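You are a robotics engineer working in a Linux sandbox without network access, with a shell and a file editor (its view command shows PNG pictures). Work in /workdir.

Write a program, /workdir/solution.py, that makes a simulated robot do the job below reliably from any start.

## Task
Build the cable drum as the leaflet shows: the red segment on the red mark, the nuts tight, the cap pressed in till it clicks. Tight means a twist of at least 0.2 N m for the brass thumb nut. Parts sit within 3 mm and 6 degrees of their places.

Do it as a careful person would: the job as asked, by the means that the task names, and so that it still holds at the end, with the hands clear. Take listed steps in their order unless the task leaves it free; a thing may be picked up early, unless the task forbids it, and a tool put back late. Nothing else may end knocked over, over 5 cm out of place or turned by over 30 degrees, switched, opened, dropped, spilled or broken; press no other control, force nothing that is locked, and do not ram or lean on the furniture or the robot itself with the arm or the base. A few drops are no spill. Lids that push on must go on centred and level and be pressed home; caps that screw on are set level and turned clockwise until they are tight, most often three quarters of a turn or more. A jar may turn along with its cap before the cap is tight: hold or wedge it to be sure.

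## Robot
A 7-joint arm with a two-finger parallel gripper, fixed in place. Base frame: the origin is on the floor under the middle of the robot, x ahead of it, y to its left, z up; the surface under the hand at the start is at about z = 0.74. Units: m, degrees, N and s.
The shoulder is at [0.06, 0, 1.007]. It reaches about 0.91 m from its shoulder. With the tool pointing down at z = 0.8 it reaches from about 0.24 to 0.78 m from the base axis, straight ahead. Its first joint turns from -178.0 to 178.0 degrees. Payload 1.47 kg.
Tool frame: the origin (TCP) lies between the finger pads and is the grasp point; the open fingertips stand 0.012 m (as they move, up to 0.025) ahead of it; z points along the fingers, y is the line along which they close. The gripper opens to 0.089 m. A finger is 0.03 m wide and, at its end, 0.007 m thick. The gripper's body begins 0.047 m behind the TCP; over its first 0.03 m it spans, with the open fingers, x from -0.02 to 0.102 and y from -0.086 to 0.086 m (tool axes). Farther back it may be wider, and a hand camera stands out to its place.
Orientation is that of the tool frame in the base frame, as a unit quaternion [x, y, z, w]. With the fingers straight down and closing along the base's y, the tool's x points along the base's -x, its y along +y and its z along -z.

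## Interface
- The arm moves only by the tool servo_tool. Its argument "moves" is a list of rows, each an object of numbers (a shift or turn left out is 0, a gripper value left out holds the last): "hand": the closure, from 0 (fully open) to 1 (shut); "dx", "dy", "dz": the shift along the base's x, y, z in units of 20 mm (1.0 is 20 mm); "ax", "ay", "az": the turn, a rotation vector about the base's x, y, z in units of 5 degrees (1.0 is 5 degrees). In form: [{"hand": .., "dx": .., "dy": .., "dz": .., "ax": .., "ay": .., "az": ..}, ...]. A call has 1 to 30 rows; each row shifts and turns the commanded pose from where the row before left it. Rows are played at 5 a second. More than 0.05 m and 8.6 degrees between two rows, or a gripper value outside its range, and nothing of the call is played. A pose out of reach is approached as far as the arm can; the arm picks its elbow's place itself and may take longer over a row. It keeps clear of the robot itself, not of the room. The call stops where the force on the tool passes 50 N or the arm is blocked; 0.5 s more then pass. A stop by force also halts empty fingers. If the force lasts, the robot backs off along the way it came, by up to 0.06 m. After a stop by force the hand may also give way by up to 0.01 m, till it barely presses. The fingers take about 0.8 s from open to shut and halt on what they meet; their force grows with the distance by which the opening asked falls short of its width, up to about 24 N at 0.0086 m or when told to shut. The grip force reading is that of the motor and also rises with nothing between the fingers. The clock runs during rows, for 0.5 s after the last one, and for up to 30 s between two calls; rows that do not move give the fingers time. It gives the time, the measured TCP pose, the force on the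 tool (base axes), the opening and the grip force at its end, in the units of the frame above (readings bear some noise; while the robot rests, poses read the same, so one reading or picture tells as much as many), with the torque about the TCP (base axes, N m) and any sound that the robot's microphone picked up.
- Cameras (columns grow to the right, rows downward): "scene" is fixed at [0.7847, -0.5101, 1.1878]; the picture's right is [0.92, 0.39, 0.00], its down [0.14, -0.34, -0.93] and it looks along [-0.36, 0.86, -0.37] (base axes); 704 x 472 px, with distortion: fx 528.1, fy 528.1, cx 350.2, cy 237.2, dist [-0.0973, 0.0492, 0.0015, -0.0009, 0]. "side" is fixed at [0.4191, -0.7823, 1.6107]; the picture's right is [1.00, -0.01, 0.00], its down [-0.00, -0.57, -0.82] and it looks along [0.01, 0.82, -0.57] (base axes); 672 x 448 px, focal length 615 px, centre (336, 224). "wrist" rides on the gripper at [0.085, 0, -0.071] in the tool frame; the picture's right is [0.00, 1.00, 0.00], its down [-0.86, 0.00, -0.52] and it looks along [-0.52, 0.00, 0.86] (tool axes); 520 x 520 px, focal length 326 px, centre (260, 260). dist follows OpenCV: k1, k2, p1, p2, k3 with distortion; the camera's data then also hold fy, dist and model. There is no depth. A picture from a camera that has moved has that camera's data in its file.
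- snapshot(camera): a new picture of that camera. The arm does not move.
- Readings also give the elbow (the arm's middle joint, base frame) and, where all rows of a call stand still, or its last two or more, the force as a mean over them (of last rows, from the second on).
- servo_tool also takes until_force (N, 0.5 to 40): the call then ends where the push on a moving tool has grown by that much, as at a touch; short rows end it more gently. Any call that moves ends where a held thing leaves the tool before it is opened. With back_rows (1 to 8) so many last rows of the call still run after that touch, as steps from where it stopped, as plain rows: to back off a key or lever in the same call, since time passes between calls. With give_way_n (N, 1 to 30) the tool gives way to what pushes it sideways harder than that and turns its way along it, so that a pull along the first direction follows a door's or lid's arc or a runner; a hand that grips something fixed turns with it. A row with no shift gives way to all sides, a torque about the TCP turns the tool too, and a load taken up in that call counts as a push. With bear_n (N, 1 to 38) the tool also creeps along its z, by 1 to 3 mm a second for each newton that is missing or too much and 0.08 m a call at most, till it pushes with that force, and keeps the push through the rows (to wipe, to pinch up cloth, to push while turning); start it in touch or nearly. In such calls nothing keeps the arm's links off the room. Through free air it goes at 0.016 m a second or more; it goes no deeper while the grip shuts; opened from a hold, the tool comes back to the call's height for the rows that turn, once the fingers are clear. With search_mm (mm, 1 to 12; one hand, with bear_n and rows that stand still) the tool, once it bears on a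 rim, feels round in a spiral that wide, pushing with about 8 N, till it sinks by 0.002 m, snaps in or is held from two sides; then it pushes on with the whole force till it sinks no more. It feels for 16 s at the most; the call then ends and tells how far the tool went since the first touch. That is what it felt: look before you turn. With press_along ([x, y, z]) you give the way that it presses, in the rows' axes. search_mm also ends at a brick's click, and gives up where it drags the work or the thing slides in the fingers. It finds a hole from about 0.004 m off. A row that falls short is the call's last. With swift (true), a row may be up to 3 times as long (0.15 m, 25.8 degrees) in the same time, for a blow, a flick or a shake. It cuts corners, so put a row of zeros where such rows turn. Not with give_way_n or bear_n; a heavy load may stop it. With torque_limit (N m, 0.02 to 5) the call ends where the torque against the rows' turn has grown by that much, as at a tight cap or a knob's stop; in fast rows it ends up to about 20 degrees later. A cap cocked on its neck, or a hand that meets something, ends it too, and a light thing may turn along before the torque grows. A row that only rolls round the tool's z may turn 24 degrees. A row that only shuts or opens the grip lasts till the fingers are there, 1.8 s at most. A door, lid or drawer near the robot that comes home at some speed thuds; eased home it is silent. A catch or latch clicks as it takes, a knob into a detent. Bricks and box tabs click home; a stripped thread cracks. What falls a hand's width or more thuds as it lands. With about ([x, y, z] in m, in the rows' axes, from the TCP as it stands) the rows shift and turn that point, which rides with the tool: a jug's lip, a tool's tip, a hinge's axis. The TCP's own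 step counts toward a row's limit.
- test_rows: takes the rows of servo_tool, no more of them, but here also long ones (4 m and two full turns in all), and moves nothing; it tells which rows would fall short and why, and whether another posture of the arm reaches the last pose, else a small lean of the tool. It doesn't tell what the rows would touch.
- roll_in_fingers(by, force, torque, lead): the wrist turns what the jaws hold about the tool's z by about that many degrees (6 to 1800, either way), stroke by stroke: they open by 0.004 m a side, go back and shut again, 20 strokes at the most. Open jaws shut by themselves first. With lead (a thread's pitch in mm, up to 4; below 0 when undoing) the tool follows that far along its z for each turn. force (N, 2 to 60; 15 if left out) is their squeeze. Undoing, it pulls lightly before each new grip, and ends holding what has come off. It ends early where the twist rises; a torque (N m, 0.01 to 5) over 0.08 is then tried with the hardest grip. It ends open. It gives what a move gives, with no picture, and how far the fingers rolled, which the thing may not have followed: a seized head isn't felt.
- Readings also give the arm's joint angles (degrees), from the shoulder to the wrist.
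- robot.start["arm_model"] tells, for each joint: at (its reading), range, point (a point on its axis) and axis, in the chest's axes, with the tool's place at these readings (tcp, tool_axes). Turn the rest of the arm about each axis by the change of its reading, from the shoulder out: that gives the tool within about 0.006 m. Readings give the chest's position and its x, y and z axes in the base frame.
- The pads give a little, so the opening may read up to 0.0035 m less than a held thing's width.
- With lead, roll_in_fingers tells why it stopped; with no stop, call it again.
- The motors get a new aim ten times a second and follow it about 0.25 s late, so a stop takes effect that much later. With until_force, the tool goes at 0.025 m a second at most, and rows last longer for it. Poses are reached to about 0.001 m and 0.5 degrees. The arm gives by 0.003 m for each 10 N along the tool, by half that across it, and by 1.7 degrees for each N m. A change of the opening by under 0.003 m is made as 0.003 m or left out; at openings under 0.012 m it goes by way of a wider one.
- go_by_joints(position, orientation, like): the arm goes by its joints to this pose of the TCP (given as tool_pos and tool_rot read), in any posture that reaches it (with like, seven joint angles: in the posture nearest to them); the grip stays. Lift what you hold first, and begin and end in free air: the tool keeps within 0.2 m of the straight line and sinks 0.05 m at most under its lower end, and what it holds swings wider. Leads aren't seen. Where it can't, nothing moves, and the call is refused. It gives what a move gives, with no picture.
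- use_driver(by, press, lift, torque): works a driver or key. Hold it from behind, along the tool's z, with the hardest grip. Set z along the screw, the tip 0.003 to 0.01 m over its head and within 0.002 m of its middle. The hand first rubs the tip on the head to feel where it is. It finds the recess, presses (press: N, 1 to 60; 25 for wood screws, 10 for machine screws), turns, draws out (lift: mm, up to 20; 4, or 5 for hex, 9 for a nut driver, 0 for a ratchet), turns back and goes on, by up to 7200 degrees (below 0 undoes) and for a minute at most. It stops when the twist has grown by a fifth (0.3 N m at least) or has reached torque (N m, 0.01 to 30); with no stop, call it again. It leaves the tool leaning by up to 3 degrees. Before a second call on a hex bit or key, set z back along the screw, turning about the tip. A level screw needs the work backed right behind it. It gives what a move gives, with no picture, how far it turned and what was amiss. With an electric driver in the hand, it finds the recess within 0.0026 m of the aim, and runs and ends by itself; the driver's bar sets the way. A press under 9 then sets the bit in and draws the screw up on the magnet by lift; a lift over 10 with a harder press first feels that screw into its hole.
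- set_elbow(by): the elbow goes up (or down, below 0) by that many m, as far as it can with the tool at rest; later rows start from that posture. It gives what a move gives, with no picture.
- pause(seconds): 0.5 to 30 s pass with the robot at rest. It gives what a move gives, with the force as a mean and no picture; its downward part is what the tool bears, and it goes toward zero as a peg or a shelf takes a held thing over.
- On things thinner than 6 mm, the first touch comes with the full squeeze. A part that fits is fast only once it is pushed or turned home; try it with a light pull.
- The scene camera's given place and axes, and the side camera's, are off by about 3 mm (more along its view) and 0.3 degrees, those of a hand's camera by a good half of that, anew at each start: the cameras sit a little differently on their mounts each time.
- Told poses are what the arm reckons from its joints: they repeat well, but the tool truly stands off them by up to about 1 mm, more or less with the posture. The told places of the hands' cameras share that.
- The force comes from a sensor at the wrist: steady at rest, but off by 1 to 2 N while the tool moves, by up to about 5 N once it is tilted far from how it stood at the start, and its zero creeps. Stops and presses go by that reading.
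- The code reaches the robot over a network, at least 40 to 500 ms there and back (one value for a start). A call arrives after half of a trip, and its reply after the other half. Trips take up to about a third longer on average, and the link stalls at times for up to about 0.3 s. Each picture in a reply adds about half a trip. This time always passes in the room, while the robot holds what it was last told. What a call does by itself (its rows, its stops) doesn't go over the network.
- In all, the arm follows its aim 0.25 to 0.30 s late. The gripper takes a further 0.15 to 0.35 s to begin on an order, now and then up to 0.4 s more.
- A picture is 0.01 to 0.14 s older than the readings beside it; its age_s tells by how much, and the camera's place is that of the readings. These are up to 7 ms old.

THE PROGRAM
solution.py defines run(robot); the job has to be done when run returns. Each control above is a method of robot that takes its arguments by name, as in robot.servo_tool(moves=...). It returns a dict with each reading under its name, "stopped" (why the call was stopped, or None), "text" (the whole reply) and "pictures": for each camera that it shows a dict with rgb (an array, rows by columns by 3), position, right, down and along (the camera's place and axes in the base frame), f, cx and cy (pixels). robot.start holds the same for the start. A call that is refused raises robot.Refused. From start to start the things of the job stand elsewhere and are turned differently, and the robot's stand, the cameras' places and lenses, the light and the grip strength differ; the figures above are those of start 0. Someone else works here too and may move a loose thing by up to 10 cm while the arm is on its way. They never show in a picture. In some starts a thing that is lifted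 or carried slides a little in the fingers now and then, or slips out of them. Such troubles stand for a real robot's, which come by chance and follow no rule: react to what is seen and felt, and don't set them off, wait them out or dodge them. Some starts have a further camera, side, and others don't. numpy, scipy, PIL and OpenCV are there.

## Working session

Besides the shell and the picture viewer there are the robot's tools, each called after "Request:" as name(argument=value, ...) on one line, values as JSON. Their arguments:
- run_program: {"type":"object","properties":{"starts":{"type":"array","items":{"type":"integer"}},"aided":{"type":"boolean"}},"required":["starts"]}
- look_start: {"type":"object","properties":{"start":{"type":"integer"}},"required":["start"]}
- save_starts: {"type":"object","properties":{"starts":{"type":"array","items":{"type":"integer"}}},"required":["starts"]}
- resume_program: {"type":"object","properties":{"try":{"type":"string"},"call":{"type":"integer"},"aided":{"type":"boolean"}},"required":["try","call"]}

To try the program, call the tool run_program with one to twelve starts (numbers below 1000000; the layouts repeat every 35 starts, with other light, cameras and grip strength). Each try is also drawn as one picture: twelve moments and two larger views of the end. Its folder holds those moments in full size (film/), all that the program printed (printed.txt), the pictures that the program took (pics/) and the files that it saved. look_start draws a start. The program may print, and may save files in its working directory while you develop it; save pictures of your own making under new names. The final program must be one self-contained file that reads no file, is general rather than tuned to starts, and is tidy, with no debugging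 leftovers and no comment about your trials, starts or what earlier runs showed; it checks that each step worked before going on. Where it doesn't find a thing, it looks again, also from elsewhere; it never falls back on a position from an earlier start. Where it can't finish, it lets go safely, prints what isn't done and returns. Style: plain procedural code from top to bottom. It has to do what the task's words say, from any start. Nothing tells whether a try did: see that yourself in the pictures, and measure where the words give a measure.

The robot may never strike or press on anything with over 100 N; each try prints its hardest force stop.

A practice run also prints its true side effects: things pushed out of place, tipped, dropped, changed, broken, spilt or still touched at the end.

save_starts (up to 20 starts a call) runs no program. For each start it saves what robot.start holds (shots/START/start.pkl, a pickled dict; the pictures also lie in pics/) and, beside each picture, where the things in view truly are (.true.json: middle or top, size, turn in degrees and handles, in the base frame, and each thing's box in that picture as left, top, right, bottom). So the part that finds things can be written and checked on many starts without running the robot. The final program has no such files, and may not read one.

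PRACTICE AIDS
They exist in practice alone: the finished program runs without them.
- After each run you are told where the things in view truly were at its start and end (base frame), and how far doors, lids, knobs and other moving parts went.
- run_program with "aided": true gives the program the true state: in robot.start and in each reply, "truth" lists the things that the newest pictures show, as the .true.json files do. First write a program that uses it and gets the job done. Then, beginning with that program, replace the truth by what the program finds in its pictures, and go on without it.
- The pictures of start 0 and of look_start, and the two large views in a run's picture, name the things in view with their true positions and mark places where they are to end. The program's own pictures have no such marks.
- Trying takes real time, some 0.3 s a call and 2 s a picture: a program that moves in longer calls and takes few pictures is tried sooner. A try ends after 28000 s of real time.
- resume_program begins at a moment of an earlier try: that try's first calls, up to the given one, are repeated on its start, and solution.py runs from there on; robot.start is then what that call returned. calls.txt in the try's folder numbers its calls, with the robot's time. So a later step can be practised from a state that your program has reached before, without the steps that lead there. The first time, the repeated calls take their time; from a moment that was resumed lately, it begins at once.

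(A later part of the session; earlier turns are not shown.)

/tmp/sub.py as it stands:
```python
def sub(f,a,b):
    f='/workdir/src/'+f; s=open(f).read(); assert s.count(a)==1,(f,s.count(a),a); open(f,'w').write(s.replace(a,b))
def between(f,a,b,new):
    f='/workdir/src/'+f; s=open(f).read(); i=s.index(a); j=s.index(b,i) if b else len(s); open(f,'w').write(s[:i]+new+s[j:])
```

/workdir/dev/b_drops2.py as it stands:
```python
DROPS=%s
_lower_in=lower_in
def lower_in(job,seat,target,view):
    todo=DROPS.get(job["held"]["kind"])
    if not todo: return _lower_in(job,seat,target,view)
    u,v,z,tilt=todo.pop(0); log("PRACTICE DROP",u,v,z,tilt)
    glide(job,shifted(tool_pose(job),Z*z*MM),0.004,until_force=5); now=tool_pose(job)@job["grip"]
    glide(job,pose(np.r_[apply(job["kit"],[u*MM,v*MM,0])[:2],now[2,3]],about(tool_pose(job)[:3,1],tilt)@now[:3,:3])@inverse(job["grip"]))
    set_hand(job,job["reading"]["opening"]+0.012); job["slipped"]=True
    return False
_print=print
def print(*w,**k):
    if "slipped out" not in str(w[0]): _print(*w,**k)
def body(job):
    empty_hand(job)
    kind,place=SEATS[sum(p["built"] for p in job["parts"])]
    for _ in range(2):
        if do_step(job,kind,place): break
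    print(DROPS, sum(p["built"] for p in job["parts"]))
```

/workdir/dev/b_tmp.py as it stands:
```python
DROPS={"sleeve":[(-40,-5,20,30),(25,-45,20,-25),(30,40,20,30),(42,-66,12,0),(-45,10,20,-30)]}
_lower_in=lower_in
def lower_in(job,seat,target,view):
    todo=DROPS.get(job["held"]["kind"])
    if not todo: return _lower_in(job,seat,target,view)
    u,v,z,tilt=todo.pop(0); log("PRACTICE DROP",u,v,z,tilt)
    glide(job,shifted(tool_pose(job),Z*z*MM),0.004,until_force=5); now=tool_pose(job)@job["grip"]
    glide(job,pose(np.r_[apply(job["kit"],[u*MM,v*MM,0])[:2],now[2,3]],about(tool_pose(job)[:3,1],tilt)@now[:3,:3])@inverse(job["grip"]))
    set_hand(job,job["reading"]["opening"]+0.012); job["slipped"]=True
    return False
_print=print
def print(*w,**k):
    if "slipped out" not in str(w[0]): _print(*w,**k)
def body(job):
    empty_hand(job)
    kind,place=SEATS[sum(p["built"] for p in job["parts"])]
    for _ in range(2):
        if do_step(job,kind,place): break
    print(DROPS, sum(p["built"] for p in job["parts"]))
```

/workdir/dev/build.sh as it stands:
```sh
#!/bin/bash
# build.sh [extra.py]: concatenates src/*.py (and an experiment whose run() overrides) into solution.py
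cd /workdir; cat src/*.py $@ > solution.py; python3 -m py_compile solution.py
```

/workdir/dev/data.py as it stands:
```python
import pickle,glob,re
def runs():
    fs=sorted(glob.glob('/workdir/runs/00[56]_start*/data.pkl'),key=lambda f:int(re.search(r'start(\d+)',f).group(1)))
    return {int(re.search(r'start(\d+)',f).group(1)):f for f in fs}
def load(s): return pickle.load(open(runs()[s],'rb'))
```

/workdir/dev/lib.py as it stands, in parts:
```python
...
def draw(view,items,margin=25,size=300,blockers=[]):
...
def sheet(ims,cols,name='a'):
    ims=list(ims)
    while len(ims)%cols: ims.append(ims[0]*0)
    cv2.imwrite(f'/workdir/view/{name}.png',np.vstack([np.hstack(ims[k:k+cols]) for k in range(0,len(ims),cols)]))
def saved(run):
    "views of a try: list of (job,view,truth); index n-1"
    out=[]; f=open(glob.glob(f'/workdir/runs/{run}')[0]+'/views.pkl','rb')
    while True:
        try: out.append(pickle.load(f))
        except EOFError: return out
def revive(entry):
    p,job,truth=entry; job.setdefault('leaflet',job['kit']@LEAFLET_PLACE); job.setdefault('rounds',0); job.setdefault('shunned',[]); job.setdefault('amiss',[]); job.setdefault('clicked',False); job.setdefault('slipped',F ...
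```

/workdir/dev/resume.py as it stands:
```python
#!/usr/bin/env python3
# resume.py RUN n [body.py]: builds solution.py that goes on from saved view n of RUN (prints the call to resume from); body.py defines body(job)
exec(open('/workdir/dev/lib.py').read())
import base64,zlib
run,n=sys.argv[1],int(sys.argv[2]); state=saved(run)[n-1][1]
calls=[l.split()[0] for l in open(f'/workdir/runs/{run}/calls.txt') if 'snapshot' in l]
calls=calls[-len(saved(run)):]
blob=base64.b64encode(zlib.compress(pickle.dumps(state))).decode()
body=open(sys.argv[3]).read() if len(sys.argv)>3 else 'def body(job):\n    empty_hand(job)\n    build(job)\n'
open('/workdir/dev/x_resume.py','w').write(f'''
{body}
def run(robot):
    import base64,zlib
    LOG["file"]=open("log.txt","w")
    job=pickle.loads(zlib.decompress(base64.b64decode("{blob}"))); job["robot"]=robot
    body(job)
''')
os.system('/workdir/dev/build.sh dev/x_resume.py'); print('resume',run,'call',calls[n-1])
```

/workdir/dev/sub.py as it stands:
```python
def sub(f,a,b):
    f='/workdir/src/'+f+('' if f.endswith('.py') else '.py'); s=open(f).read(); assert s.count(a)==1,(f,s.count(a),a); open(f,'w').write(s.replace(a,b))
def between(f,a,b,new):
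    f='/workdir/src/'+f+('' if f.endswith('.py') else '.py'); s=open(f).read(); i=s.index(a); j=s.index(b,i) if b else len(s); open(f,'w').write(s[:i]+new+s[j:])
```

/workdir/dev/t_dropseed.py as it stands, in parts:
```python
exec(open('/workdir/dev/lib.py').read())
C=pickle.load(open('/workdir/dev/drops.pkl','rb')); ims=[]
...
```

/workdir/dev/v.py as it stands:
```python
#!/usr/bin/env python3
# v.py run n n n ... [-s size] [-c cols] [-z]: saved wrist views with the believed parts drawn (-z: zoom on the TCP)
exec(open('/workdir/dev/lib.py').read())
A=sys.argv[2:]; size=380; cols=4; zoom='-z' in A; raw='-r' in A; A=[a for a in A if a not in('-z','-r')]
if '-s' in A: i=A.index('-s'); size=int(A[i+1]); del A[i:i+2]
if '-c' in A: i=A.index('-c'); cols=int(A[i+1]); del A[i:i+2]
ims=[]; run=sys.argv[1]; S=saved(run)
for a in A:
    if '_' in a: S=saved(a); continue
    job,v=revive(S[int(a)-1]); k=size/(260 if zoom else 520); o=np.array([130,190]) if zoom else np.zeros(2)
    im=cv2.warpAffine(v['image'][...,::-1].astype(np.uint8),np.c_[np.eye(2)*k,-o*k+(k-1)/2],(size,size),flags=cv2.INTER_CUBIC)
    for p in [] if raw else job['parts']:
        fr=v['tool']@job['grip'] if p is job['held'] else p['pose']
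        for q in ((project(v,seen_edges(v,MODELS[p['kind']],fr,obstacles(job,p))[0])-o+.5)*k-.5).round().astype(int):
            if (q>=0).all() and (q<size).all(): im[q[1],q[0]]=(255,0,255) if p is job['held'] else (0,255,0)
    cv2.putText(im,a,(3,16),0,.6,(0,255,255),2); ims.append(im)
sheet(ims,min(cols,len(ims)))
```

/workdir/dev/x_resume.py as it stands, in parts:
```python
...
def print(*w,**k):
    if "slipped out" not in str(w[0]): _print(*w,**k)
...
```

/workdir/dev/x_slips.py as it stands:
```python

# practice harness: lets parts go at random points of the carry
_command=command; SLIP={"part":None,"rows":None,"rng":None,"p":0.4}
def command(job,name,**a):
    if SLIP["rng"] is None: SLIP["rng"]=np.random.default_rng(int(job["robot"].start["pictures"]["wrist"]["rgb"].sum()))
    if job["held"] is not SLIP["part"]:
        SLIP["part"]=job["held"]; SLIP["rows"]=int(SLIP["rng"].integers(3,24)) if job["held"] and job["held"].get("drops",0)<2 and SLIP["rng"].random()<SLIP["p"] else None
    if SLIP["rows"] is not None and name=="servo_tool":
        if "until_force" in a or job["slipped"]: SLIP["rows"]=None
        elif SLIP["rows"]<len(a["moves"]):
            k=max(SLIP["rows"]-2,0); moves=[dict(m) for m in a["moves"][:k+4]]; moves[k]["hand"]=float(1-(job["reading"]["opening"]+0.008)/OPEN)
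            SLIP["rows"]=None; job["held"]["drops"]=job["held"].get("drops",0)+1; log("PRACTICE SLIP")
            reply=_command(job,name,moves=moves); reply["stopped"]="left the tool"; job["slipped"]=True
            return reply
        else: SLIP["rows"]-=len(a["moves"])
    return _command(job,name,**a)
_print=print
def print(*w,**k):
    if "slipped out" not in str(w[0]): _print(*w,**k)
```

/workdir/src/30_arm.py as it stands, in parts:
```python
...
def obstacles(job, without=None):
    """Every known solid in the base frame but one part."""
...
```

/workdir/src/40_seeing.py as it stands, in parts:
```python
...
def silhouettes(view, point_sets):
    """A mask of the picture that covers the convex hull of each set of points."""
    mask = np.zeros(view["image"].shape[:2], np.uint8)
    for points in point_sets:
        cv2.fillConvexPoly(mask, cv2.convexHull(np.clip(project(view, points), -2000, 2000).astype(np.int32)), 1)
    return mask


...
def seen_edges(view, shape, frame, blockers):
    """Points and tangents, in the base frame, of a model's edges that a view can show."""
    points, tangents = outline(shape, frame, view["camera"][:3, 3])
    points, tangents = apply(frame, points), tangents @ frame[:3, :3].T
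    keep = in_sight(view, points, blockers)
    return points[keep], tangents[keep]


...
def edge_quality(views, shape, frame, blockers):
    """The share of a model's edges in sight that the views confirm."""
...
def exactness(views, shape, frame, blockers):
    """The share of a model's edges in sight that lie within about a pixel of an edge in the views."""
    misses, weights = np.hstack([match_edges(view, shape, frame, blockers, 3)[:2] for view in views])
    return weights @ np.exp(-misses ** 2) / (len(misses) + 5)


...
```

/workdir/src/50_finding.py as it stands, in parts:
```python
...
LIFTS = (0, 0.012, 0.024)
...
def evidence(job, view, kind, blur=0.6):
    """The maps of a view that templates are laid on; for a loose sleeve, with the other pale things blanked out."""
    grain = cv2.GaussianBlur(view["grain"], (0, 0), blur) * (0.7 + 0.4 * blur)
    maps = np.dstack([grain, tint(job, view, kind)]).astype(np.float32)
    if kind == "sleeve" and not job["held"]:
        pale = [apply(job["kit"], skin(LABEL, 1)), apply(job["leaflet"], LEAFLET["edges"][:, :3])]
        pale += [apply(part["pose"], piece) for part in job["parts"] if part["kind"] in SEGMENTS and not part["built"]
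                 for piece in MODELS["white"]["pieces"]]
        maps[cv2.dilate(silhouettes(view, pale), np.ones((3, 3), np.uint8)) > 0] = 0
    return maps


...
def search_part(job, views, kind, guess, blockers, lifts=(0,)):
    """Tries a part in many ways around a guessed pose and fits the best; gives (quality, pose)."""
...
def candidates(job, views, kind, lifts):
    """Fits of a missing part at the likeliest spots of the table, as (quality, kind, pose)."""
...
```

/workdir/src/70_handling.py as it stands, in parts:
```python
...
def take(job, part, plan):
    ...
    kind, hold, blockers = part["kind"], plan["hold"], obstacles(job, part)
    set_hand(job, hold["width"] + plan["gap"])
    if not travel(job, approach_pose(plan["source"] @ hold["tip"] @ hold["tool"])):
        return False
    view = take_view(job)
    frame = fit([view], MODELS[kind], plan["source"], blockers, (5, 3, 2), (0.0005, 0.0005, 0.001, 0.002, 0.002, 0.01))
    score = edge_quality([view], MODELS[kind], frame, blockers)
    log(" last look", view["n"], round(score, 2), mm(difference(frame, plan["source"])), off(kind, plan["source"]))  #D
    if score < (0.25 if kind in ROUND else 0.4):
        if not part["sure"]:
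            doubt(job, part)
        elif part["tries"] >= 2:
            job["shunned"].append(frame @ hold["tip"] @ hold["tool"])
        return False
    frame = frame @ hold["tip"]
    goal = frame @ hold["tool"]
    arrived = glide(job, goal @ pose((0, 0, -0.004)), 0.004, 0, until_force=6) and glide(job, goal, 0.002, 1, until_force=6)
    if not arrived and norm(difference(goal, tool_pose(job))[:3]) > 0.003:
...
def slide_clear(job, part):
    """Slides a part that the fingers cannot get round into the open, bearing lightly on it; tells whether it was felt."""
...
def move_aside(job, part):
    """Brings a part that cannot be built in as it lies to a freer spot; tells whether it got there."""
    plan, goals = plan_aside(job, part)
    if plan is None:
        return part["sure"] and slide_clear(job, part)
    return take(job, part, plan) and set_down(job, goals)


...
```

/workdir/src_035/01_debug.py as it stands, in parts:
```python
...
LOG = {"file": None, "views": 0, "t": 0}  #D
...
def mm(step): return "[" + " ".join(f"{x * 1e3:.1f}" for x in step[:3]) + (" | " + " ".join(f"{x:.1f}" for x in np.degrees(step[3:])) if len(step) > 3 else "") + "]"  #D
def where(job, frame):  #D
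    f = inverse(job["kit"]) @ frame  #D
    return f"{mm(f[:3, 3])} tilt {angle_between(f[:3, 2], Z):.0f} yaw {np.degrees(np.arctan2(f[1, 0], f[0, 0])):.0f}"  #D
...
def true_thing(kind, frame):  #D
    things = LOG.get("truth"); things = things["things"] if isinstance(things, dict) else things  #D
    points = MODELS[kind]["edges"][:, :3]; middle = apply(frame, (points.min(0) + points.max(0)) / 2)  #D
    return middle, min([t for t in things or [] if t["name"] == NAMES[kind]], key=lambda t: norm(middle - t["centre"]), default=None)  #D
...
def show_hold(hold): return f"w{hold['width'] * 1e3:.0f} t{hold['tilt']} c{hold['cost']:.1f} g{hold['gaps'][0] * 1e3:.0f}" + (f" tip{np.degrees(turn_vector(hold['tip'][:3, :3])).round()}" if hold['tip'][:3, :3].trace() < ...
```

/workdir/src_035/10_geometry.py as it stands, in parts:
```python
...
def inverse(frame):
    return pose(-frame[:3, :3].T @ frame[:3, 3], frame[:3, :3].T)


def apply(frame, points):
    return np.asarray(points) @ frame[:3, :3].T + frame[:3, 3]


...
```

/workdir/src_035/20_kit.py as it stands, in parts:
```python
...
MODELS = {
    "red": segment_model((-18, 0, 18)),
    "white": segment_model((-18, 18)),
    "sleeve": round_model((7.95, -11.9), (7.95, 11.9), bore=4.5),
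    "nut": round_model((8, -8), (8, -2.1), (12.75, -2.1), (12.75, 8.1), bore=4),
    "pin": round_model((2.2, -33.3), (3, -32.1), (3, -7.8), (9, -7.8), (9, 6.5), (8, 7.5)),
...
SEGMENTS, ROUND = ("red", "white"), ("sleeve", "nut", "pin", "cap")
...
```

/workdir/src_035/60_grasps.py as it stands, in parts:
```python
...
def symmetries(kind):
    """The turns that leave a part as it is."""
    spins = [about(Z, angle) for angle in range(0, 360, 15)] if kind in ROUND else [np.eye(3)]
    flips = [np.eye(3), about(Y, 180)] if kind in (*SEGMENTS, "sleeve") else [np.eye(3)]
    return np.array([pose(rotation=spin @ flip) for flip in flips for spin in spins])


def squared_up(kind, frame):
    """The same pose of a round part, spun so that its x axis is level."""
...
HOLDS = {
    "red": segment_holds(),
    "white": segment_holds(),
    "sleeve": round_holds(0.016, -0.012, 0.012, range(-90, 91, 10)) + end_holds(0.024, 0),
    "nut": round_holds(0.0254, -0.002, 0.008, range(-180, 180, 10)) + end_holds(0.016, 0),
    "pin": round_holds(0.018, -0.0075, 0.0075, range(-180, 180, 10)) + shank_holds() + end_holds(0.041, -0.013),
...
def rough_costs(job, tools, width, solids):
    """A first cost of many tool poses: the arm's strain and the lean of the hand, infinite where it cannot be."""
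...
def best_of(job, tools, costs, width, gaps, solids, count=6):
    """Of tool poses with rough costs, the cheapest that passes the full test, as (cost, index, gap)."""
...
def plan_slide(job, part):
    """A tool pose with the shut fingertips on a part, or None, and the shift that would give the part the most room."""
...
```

```bash
cd /workdir && grep -E "PRACTICE|inspect|found|plan|slide|seated|blocked|gone|last look" runs/037_start319/log.txt | cut -c1-140 | head -70
```

```text
518  inspect sleeve [1, 2] 0.58 [-62.6 -159.8 12.1] tilt 0 yaw 45 moved [0.5 -0.4 0.3] 
518  plan (0.74, 'w16 t-10 c0.6 g16', '[-26.4 45.7 68.6] tilt 170 yaw 120')
526  last look 3 0.62 [0.4 -0.5 1.0 | 0.0 0.0 -0.0] 
540 PRACTICE DROP -40 -5 20 30
609   found sleeve 0.43 [-44.2 5.1 46.9] tilt 0 yaw 45 
633  inspect sleeve [18, 19] 0.51 [-45.1 4.8 47.0] tilt 0 yaw 45 moved [-0.8 0.5 0.1] 
633  plan (0.69, 'w16 t10 c0.1 g16', '[-22.7 39.3 66.9] tilt 170 yaw 120')
641  last look 20 0.72 [-0.0 -0.2 0.2 | 0.0 0.0 0.0] 
652 PRACTICE DROP 25 -45 20 -25
670   found sleeve 0.53 [27.6 -49.3 46.8] tilt 0 yaw 45 
696  inspect sleeve [24, 25] 0.54 [27.1 -49.0 46.6] tilt 0 yaw 45 moved [-0.1 0.5 -0.3] 
696  plan (1.53, 'w16 t10 c0.3 g16', '[-27.0 53.0 93.5] tilt 170 yaw 90')
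709  last look 26 0.74 [0.4 -0.2 0.2 | 0.0 0.0 -0.0] 
720 PRACTICE DROP 30 40 20 30
737   found sleeve 0.55 [24.9 45.7 46.8] tilt 0 yaw 45 
765  inspect sleeve [30, 31] 0.64 [25.1 46.1 47.0] tilt 0 yaw 45 moved [0.3 0.1 0.2] 
765  plan (0.18, 'w16 t10 c0.1 g16', '[-22.7 39.3 66.9] tilt 170 yaw 120')
773  last look 32 0.76 [-0.2 0.3 -0.4 | -0.0 0.0 0.0] 
784 PRACTICE DROP 42 -66 12 0
908   found sleeve 0.38 [44.3 -67.0 66.9] tilt 90 yaw -88 
941  inspect sleeve [58, 59] 0.4 [44.1 -67.0 67.0] tilt 90 yaw -88 moved [-0.2 0.1 0.1] 
941  plan (3.06, 'w16 t30 c1.1 g16', '[-37.6 28.4 87.7] tilt 150 yaw 60')
951  last look 60 0.54 [0.0 0.1 -0.6 | 0.0 0.0 0.0] 
964 PRACTICE DROP -45 10 20 -30
1074   found sleeve 0.43 [-51.8 -19.4 43.1] tilt 90 yaw 165 
1120  inspect sleeve [86, 87] 0.43 [-52.2 -19.5 42.9] tilt 90 yaw 167 moved [-0.3 0.2 -0.2] 
1120  plan None
1140  inspect sleeve [88, 89] 0.63 [-100.4 -137.6 12.2] tilt 0 yaw 45 moved [1.0 -0.9 0.4] 
1233   found sleeve 0.24 [-51.7 -19.2 43.0] tilt 90 yaw -15 
1233  plan (0.18, 'w16 t10 c0.1 g16', '[-22.7 39.3 66.9] tilt 170 yaw 120')
1264  last look 112 0.73 [-0.1 0.0 -0.2 | -0.0 -0.0 -0.0] 
1290   seated [114] 0.56 [0.2 0.4 0.0 | -0.0 -0.0 -0.0] 
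```

```bash
cd /workdir && cat > /tmp/t.py <<'E'
exec(open('/workdir/dev/lib.py').read())
S=saved('037_start319'); V=[]
for n in (86,87): job,v=revive(S[n-1]); V.append(v)
part=job['parts'][-1]; print(part['kind'],where(job,part['pose']))
s,f=search_part(job,V,'sleeve',part['pose'],obstacles(job,part),LIFTS); part['pose']=f; print(s,where(job,f),(f[:3,2]@job['kit'][:3,:3]),exactness(V,MODELS['sleeve'],f,obstacles(job,part)),edge_quality(V,MODELS['sleeve'],f,obstacles(job,part)))
solids=obstacles(job,part); sources=squared_up('sleeve',f)@symmetries('sleeve')
for h in HOLDS['sleeve']:
    tools=sources@h['tool']; c=rough_costs(job,tools,h['width'],solids)
    if np.isfinite(c.min()): print(show_hold(h),np.isfinite(c).sum(),c.min(),best_of(job,tools,c,h['width'],h['gaps'],solids),best_of(job,tools,c,h['width'],h['gaps'],solids,50))
print(plan_slide(job,part))
sheet([draw(v,[(MODELS['sleeve'],f)],110,450) for v in V],2)
E
python3 /tmp/t.py
```

```text
sleeve [-51.8 -19.4 43.1] tilt 90 yaw 165
0.4348754733800888 [-52.2 -19.5 42.9] tilt 90 yaw 167 [ 0.233  0.972 -0.   ] 0.6854966511123907 0.6123290104985244
(array([[ 0.5  ,  0.866,  0.   ,  0.491],
       [ 0.866, -0.5  , -0.   ,  0.374],
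       [ 0.   ,  0.   , -1.   ,  0.828],
       [ 0.   ,  0.   ,  0.   ,  1.   ]]), array([0.026, 0.015, 0.   ]))
```

View /workdir/view/a.png

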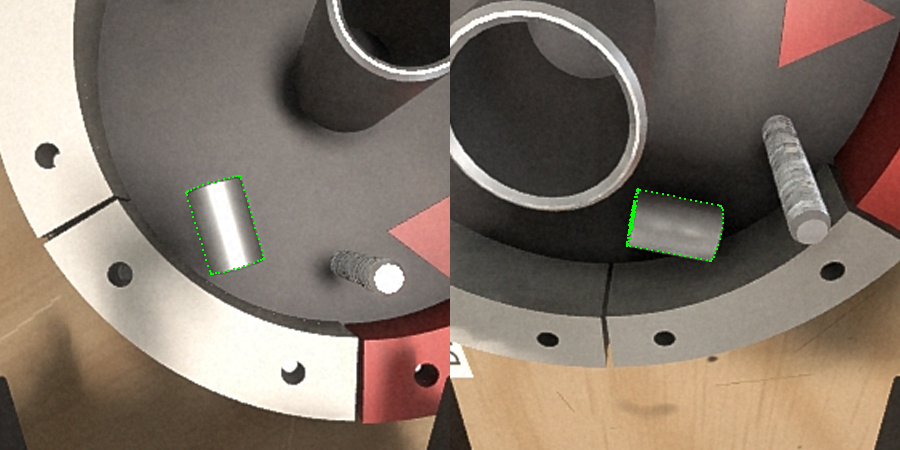

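```bash
cd /workdir && python3 - <<'E'
exec(open('dev/sub.py').read())
sub('70_handling','return part["sure"] and slide_clear(job, part)','return slide_clear(job, part)')
open('/workdir/dev/b_tmp.py','w').write(open('/workdir/dev/b_drops2.py').read()%'{"sleeve":[(25,-40,20,-40),(30,35,25,45),(-42,0,20,-40),(10,-45,30,45)]}')
E
python3 dev/resume.py 037_start319 86 dev/b_tmp.py
```

```text
resume 037_start319 call 453
```

Request:
resume_program(try="037_start319", call=453, aided=true)

```text
start 319: the program ran to its end; ended at 2616 s after 601 calls; force stops 1, the hardest at 50 N; side effects: none; picture: runs/038_start319/film.png
truly, at the start (base frame, m): red rim segment middle [0.39, 0.468, 0.765], turned -43.0 degrees; white rim segment middle [0.217, 0.459, 0.765], turned -45.0 degrees; white rim segment middle [0.415, 0.515, 0.765], turned -42.0 degrees; white rim segment middle [0.368, 0.685, 0.764], turned 47.0 degrees; white rim segment middle [0.334, 0.411, 0.765], turned -44.0 degrees; white rim segment middle [0.225, 0.592, 0.762], turned 83.0 degrees; top drum cheek middle [0.723, 0.171, 0.771], turned -45.0 degrees; spacer sleeve middle [0.374, 0.324, 0.766], turned -45.0 degrees; spacer sleeve middle [0.385, 0.282, 0.766], turned -82.0 degrees; spacer sleeve middle [0.33, 0.337, 0.766], turned -57.0 degrees; anchor pin middle [0.607, 0.083, 0.774], turned 22.0 degrees; brass thumb nut middle [0.491, 0.208, 0.761], turned -45.0 degrees; brass thumb nut middle [0.533, 0.165, 0.761], turned -45.0 degrees; brass thumb nut middle [0.447, 0.25, 0.761], turned -22.0 degrees; shaft cap middle [0.648, 0.052, 0.763], turned -24.0 degrees
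truly, at the end (base frame, m): red rim segment middle [0.488, 0.296, 0.799], turned -45.0 degrees; white rim segment middle [0.564, 0.276, 0.799], turned 15.0 degrees; white rim segment middle [0.523, 0.427, 0.799], turned -165.0 degrees; white rim segment middle [0.619, 0.331, 0.799], turned 75.0 degrees; white rim segment middle [0.599, 0.407, 0.799], turned 135.0 degrees; white rim segment middle [0.468, 0.371, 0.799], turned -105.0 degrees; top drum cheek middle [0.723, 0.171, 0.771], turned -45.0 degrees; spacer sleeve middle [0.558, 0.403, 0.8], turned 3.0 degrees; spacer sleeve middle [0.499, 0.386, 0.796], turned 48.0 degrees; spacer sleeve middle [0.33, 0.336, 0.766], turned -57.0 degrees; anchor pin middle [0.607, 0.083, 0.774], turned 22.0 degrees; brass thumb nut middle [0.491, 0.208, 0.761], turned -45.0 degrees; brass thumb nut middle [0.533, 0.165, 0.761], turned -45.0 degrees; brass thumb nut middle [0.447, 0.25, 0.761], turned -22.0 degrees; shaft cap middle [0.648, 0.052, 0.763], turned -24.0 degrees; drum hub middle [0.543, 0.351, 0.798], turned -45.0 degrees
{'sleeve': []} 7
```

```bash
cd /workdir && grep -E "PRACTICE|inspect|found|plan|slide|seated|blocked|gone|last look" runs/038_start319/log.txt | cut -c1-140 | head -70
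```

```text
1128  inspect sleeve [1, 2, 3] 0.43 [-52.1 -19.6 43.0] tilt 90 yaw -14 moved [-0.3 0.1 -0.1] 
1128  plan None
1128  slide [-52.1 -15.3 75.0] tilt 170 yaw 90 [7.8 29.0 0.0]
1173  inspect sleeve [4, 5, 6] 0.11 [-40.5 6.5 43.0] tilt 90 yaw 165 moved [0.6 -4.7 -0.1] TRUTH [-22.3 -9.0 -0.3] tilt 90 vs 90
1279   found sleeve 0.38 [-49.9 -15.9 43.0] tilt 90 yaw 164 
1318  inspect sleeve [29, 30] 0.44 [-50.4 -16.3 43.0] tilt 90 yaw 165 moved [-0.6 0.1 0.0] 
1318  plan None
1318  slide [-50.4 -16.3 75.3] tilt 180 yaw 105 [7.8 29.0 0.0]
1350  inspect sleeve [31, 32] 0.41 [-44.1 9.4 43.1] tilt 90 yaw 165 moved [-3.4 -1.3 0.1] 
1350  plan None
1350  aside plan (2.44, 'w24 t0 c1.7 g16', '[-240.0 -71.0 7.9] tilt 90 yaw -84')
1362  last look 33 0.59 [0.2 0.1 0.2 | -0.0 0.0 -0.0] 
1392  inspect sleeve [35, 36] 0.6 [-100.5 -137.5 12.1] tilt 0 yaw 45 moved [1.0 -0.8 0.3] 
1392  plan (0.18, 'w16 t10 c0.1 g16', '[-22.7 39.3 66.9] tilt 170 yaw 120')
1398  last look 37 0.71 [-0.3 0.0 0.0 | -0.0 -0.0 0.0] 
1414 PRACTICE DROP 25 -40 20 -40
1527   found sleeve 0.31 [182.9 49.3 20.9] tilt 90 yaw -125 TRUTH [-170.8 60.4 21.7] tilt 90 vs 90
1562  inspect sleeve [63, 64] 0.13 [186.2 29.1 26.4] tilt 53 yaw -111 moved [-11.9 -16.6 5.4] TRUTH [-158.9 77.0 16.3] tilt 90 vs 53
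1668   found sleeve 0.36 [18.7 -29.5 43.0] tilt 90 yaw 30 
1706  inspect sleeve [87, 88] 0.38 [18.0 -29.4 42.8] tilt 90 yaw 30 moved [-0.4 0.7 -0.2] 
1706  plan (5.9, 'w16 t70 c1.5 g16', '[-50.7 46.8 85.0] tilt 110 yaw 0')
1722  last look 89 0.48 [0.0 0.1 0.1 | -0.0 0.0 0.1] 
1739 PRACTICE DROP 30 35 25 45
1869   found sleeve 0.48 [-14.4 19.5 42.9] tilt 90 yaw -70 
1899  inspect sleeve [115, 116] 0.38 [-14.1 19.7 42.9] tilt 90 yaw -69 moved [0.4 -0.1 -0.0] 
1899  plan None
1899  aside plan (2.39, 'w24 t0 c1.6 g16', '[-156.0 -71.0 7.9] tilt 90 yaw -84')
1909  last look 117 0.15 [0.4 -0.1 -0.2 | 0.0 0.0 -0.0] TRUTH [3.7 5.3 -0.2] tilt 90 vs 90
1920  inspect sleeve [118, 119] 0.65 [-240.5 -71.6 7.9] tilt 90 yaw -165 moved [-1.1 -0.1 -1.6] 
1998   found sleeve 0.25 [-15.1 25.1 43.0] tilt 90 yaw -68 
1998  plan (5.42, 'w16 t70 c1.5 g16', '[-50.7 46.8 85.0] tilt 110 yaw 0')
2033  last look 142 0.54 [0.8 -0.6 0.6 | -0.0 0.0 -0.0] 
2047 PRACTICE DROP -42 0 20 -40
2120   found sleeve 0.47 [-87.5 -12.0 66.9] tilt 90 yaw -172 TRUTH [28.1 -18.1 -24.3] tilt 90 vs 90
2138  inspect sleeve [157, 158] 0.43 [-15.7 24.9 42.9] tilt 90 yaw -69 moved [-0.6 0.4 -0.1] 
2138   gone sleeve 0.04 [-87.5 -12.0 66.9] tilt 90 yaw -172 [158]
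2138   found sleeve 0.53 [78.3 -10.9 65.1] tilt 100 yaw 178 TRUTH [-40.2 92.2 -22.4] tilt 90 vs 100
2138  plan None
2138  aside plan (2.03, 'w24 t0 c1.3 g16', '[-240.0 -71.0 7.9] tilt 90 yaw -84')
2159  last look 159 0.44 [0.4 -0.2 0.1 | 0.0 0.0 0.0] 
2194  inspect sleeve [161, 162] 0.37 [83.4 -7.9 56.7] tilt 92 yaw 85 moved [5.7 -1.5 -8.4] TRUTH [-95.9 99.7 -14.1] tilt 90 vs 92
2246   gone sleeve 0.07 [-239.8 -71.2 9.1] tilt 90 yaw 165 [163, 166, 168]
2246   found sleeve 0.62 [-231.4 -68.9 8.1] tilt 90 yaw 14 
2294   found sleeve 0.35 [-54.9 -6.7 43.1] tilt 90 yaw -87 
2333  inspect sleeve [185, 186] 0.45 [-55.8 -6.4 42.7] tilt 90 yaw -88 moved [-0.5 0.9 -0.3] 
2333  plan (5.79, 'w16 t70 c1.5 g16', '[-50.7 46.8 85.0] tilt 110 yaw 0')
2342  last look 187 0.0 [0.0 0.0 0.0 | 0.0 0.0 0.0] 
2353  inspect sleeve [188, 189] 0.65 [-232.7 -69.3 7.9] tilt 90 yaw -165 moved [-1.2 0.6 -0.2] 
2393   found sleeve 0.55 [-90.9 17.6 68.7] tilt 104 yaw 172 TRUTH [9.6 -41.3 -26.0] tilt 90 vs 104
2393  plan (5.9, 'w16 t70 c1.5 g16', '[-50.7 46.8 85.0] tilt 110 yaw 0')
2407  last look 201 0.59 [0.8 -0.6 0.8 | -0.0 0.0 0.0] 
2421 PRACTICE DROP 10 -45 30 45
2426       call 523   F [1.2, -1.1, -0.2] {'stopped': 'row 9: the arm was blocked (hand on something outside)', 'the wrist leant on somethin
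2446   gone sleeve -0.08 [-90.9 17.6 68.7] tilt 104 yaw 172 [203, 204]
2446   found sleeve 0.58 [-21.5 -35.1 46.7] tilt 0 yaw 45 
2585  inspect sleeve [227, 228] 0.58 [-21.4 -34.8 46.8] tilt 0 yaw 45 moved [0.3 0.2 0.1] 
2585  plan (0.47, 'w16 t10 c0.1 g16', '[-22.7 39.3 66.9] tilt 170 yaw 120')
2593  last look 229 0.75 [-0.1 -0.1 -0.3 | 0.0 0.0 -0.0] 
2615   seated [231] 0.57 [1.6 -0.2 0.0 | -0.0 0.0 0.0] TRUTH [2.7 0.0 -0.4] tilt 0 vs 0
```

```bash
cd /workdir && python3 - <<'E'
exec(open('dev/sub.py').read())
sub('50_finding','''        pale += [apply(part["pose"], piece) for part in job["parts"] if part["kind"] in SEGMENTS and not part["built"]
                 for piece in MODELS["white"]["pieces"]]
        maps[cv2.dilate(silhouettes(view, pale), np.ones((3, 3), np.uint8)) > 0] = 0
''','''        pieces = [(part, piece) for part in job["parts"] if part["kind"] in SEGMENTS for piece in MODELS["white"]["pieces"]]
        pale += [apply(part["pose"], piece) for part, piece in pieces if not part["built"]]
        maps[cv2.dilate(silhouettes(view, pale), np.ones((3, 3), np.uint8)) > 0] = 0
        rim_tops = [apply(part["pose"], piece[piece[:, 2] > 0]) for part, piece in pieces if part["kind"] == "white"]
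        maps[silhouettes(view, rim_tops) > 0, 2] = 0
''')
E
cat > dev/t_views.py <<'E'
# t_views.py kind RUN:a-b ...: candidates of a kind from a range of saved views, with the job as at the last of them
exec(open('/workdir/dev/lib.py').read())
from multiprocessing import Pool
def work(a):
    kind=sys.argv[1]; run,r=a.split(':'); lo,hi=map(int,r.split('-')); S=saved(run); V=[]
    for e in S[lo-1:hi]: job,v=revive(e); V.append(v)
    LOG['truth']=sum((v['truth'] for v in V),[]); out=[]
    job['parts']=[p for p in job['parts'] if p['kind']!=kind or p['built']]; job['decoys']=[]
    for s,k,f in sorted(candidates(job,V,kind,(0,0.012)),key=lambda e:-e[0])[:5]:
        mid,t=true_thing(kind,f); out.append(('T' if t is not None and norm(mid-t['centre'])<0.008 else 'false')+f' {s:.2f} {mm(apply(inverse(job["kit"]),f[:3,3]))}')
    return a+' '+' | '.join(out)
if __name__=='__main__': print('\n'.join(Pool(2).map(work,sys.argv[2:])))
E
time OMP_NUM_THREADS=1 python3 dev/t_views.py sleeve 038_start319:146-156 038_start319:157-158 038_start319:190-200 038_start319:41-62 038_start319:65-86 037_start319:36-57 037_start319:58-59 033_start319:70-71 033_start319:72-93 035_start319:408-409
```

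```text
038_start319:146-156 T 0.51 [-137.4 -158.2 12.0] | T 0.48 [-51.4 -6.5 48.9]
038_start319:157-158 T 0.44 [-15.8 25.0 42.9] | T 0.35 [-55.9 -6.6 42.9] | false 0.29 [77.2 -9.1 65.5] | false 0.24 [-45.6 57.1 79.0]
038_start319:190-200 T 0.56 [-231.4 -68.9 8.2] | T 0.49 [-139.2 -160.7 12.3] | false 0.28 [-120.3 117.5 -5.1] | T 0.24 [-55.8 -2.8 46.9] | false 0.24 [-91.2 116.2 6.9]
038_start319:41-62 T 0.64 [-239.3 -71.4 8.2] | T 0.53 [-139.4 -160.6 12.4] | false 0.31 [182.9 49.3 20.9] | false 0.23 [144.5 113.6 19.8]
038_start319:65-86 T 0.59 [-239.5 -71.5 8.1] | T 0.50 [-139.7 -160.4 12.2] | T 0.36 [18.7 -29.5 43.0] | false 0.22 [-164.1 117.9 -3.0] | false 0.21 [-134.6 117.8 -3.0]
037_start319:36-57 T 0.59 [-100.2 -138.1 12.2] | T 0.55 [-139.6 -160.4 15.9] | T 0.32 [44.3 -67.0 66.9] | false 0.28 [291.0 2.3 23.1]
037_start319:58-59 T 0.49 [-100.5 -138.5 11.9] | false 0.46 [-99.8 -138.2 26.3] | T 0.37 [44.1 -67.0 67.0]
033_start319:70-71 false 0.68 [-124.2 -77.5 13.7] | T 0.53 [-100.5 -138.4 11.9] | false 0.40 [-105.3 -142.7 24.5] | false 0.32 [-47.3 -78.1 75.2]
033_start319:72-93 T 0.54 [-100.2 -137.6 12.4] | T 0.54 [-37.8 -77.2 70.9]
035_start319:408-409 T 0.53 [42.4 -63.6 70.9] | false 0.24 [13.2 -58.1 42.9] | false 0.23 [65.4 -85.9 38.7]
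real	1m25.514s
user	2m24.359s
sys	0m1.885s
```

```bash
cd /workdir && python3 dev/v.py 038_start319 187 117 -s 400
```

```text
(no output)
```

View /workdir/view/a.png

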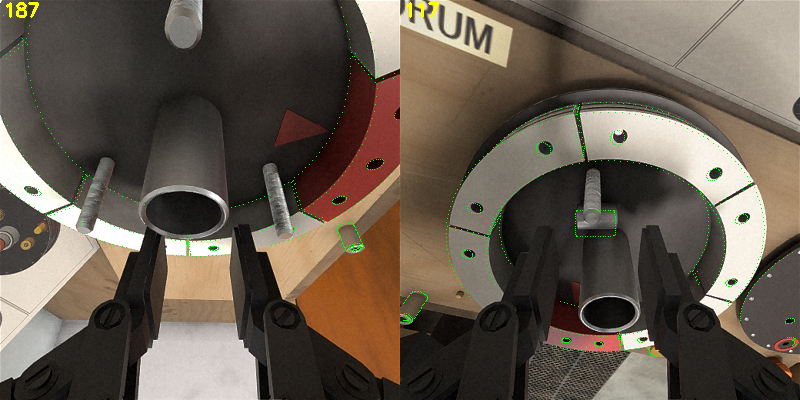

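```bash
cd /workdir && python3 - <<'E'
exec(open('dev/sub.py').read())
sub('70_handling','''    if score < (0.25 if kind in ROUND else 0.4):
''','''    in_view = len(seen_edges(view, MODELS[kind], frame, blockers)[0]) > 15
    if in_view and score < (0.25 if kind in ROUND else 0.4):
''')
E
dev/build.sh dev/x_slips.py; awk 'length>130 && !/#D$/' src/*.py; sed -i 's/"p":0.4/"p":0.3/' dev/x_slips.py; dev/build.sh dev/x_slips.py
```

```text
(no output)
```

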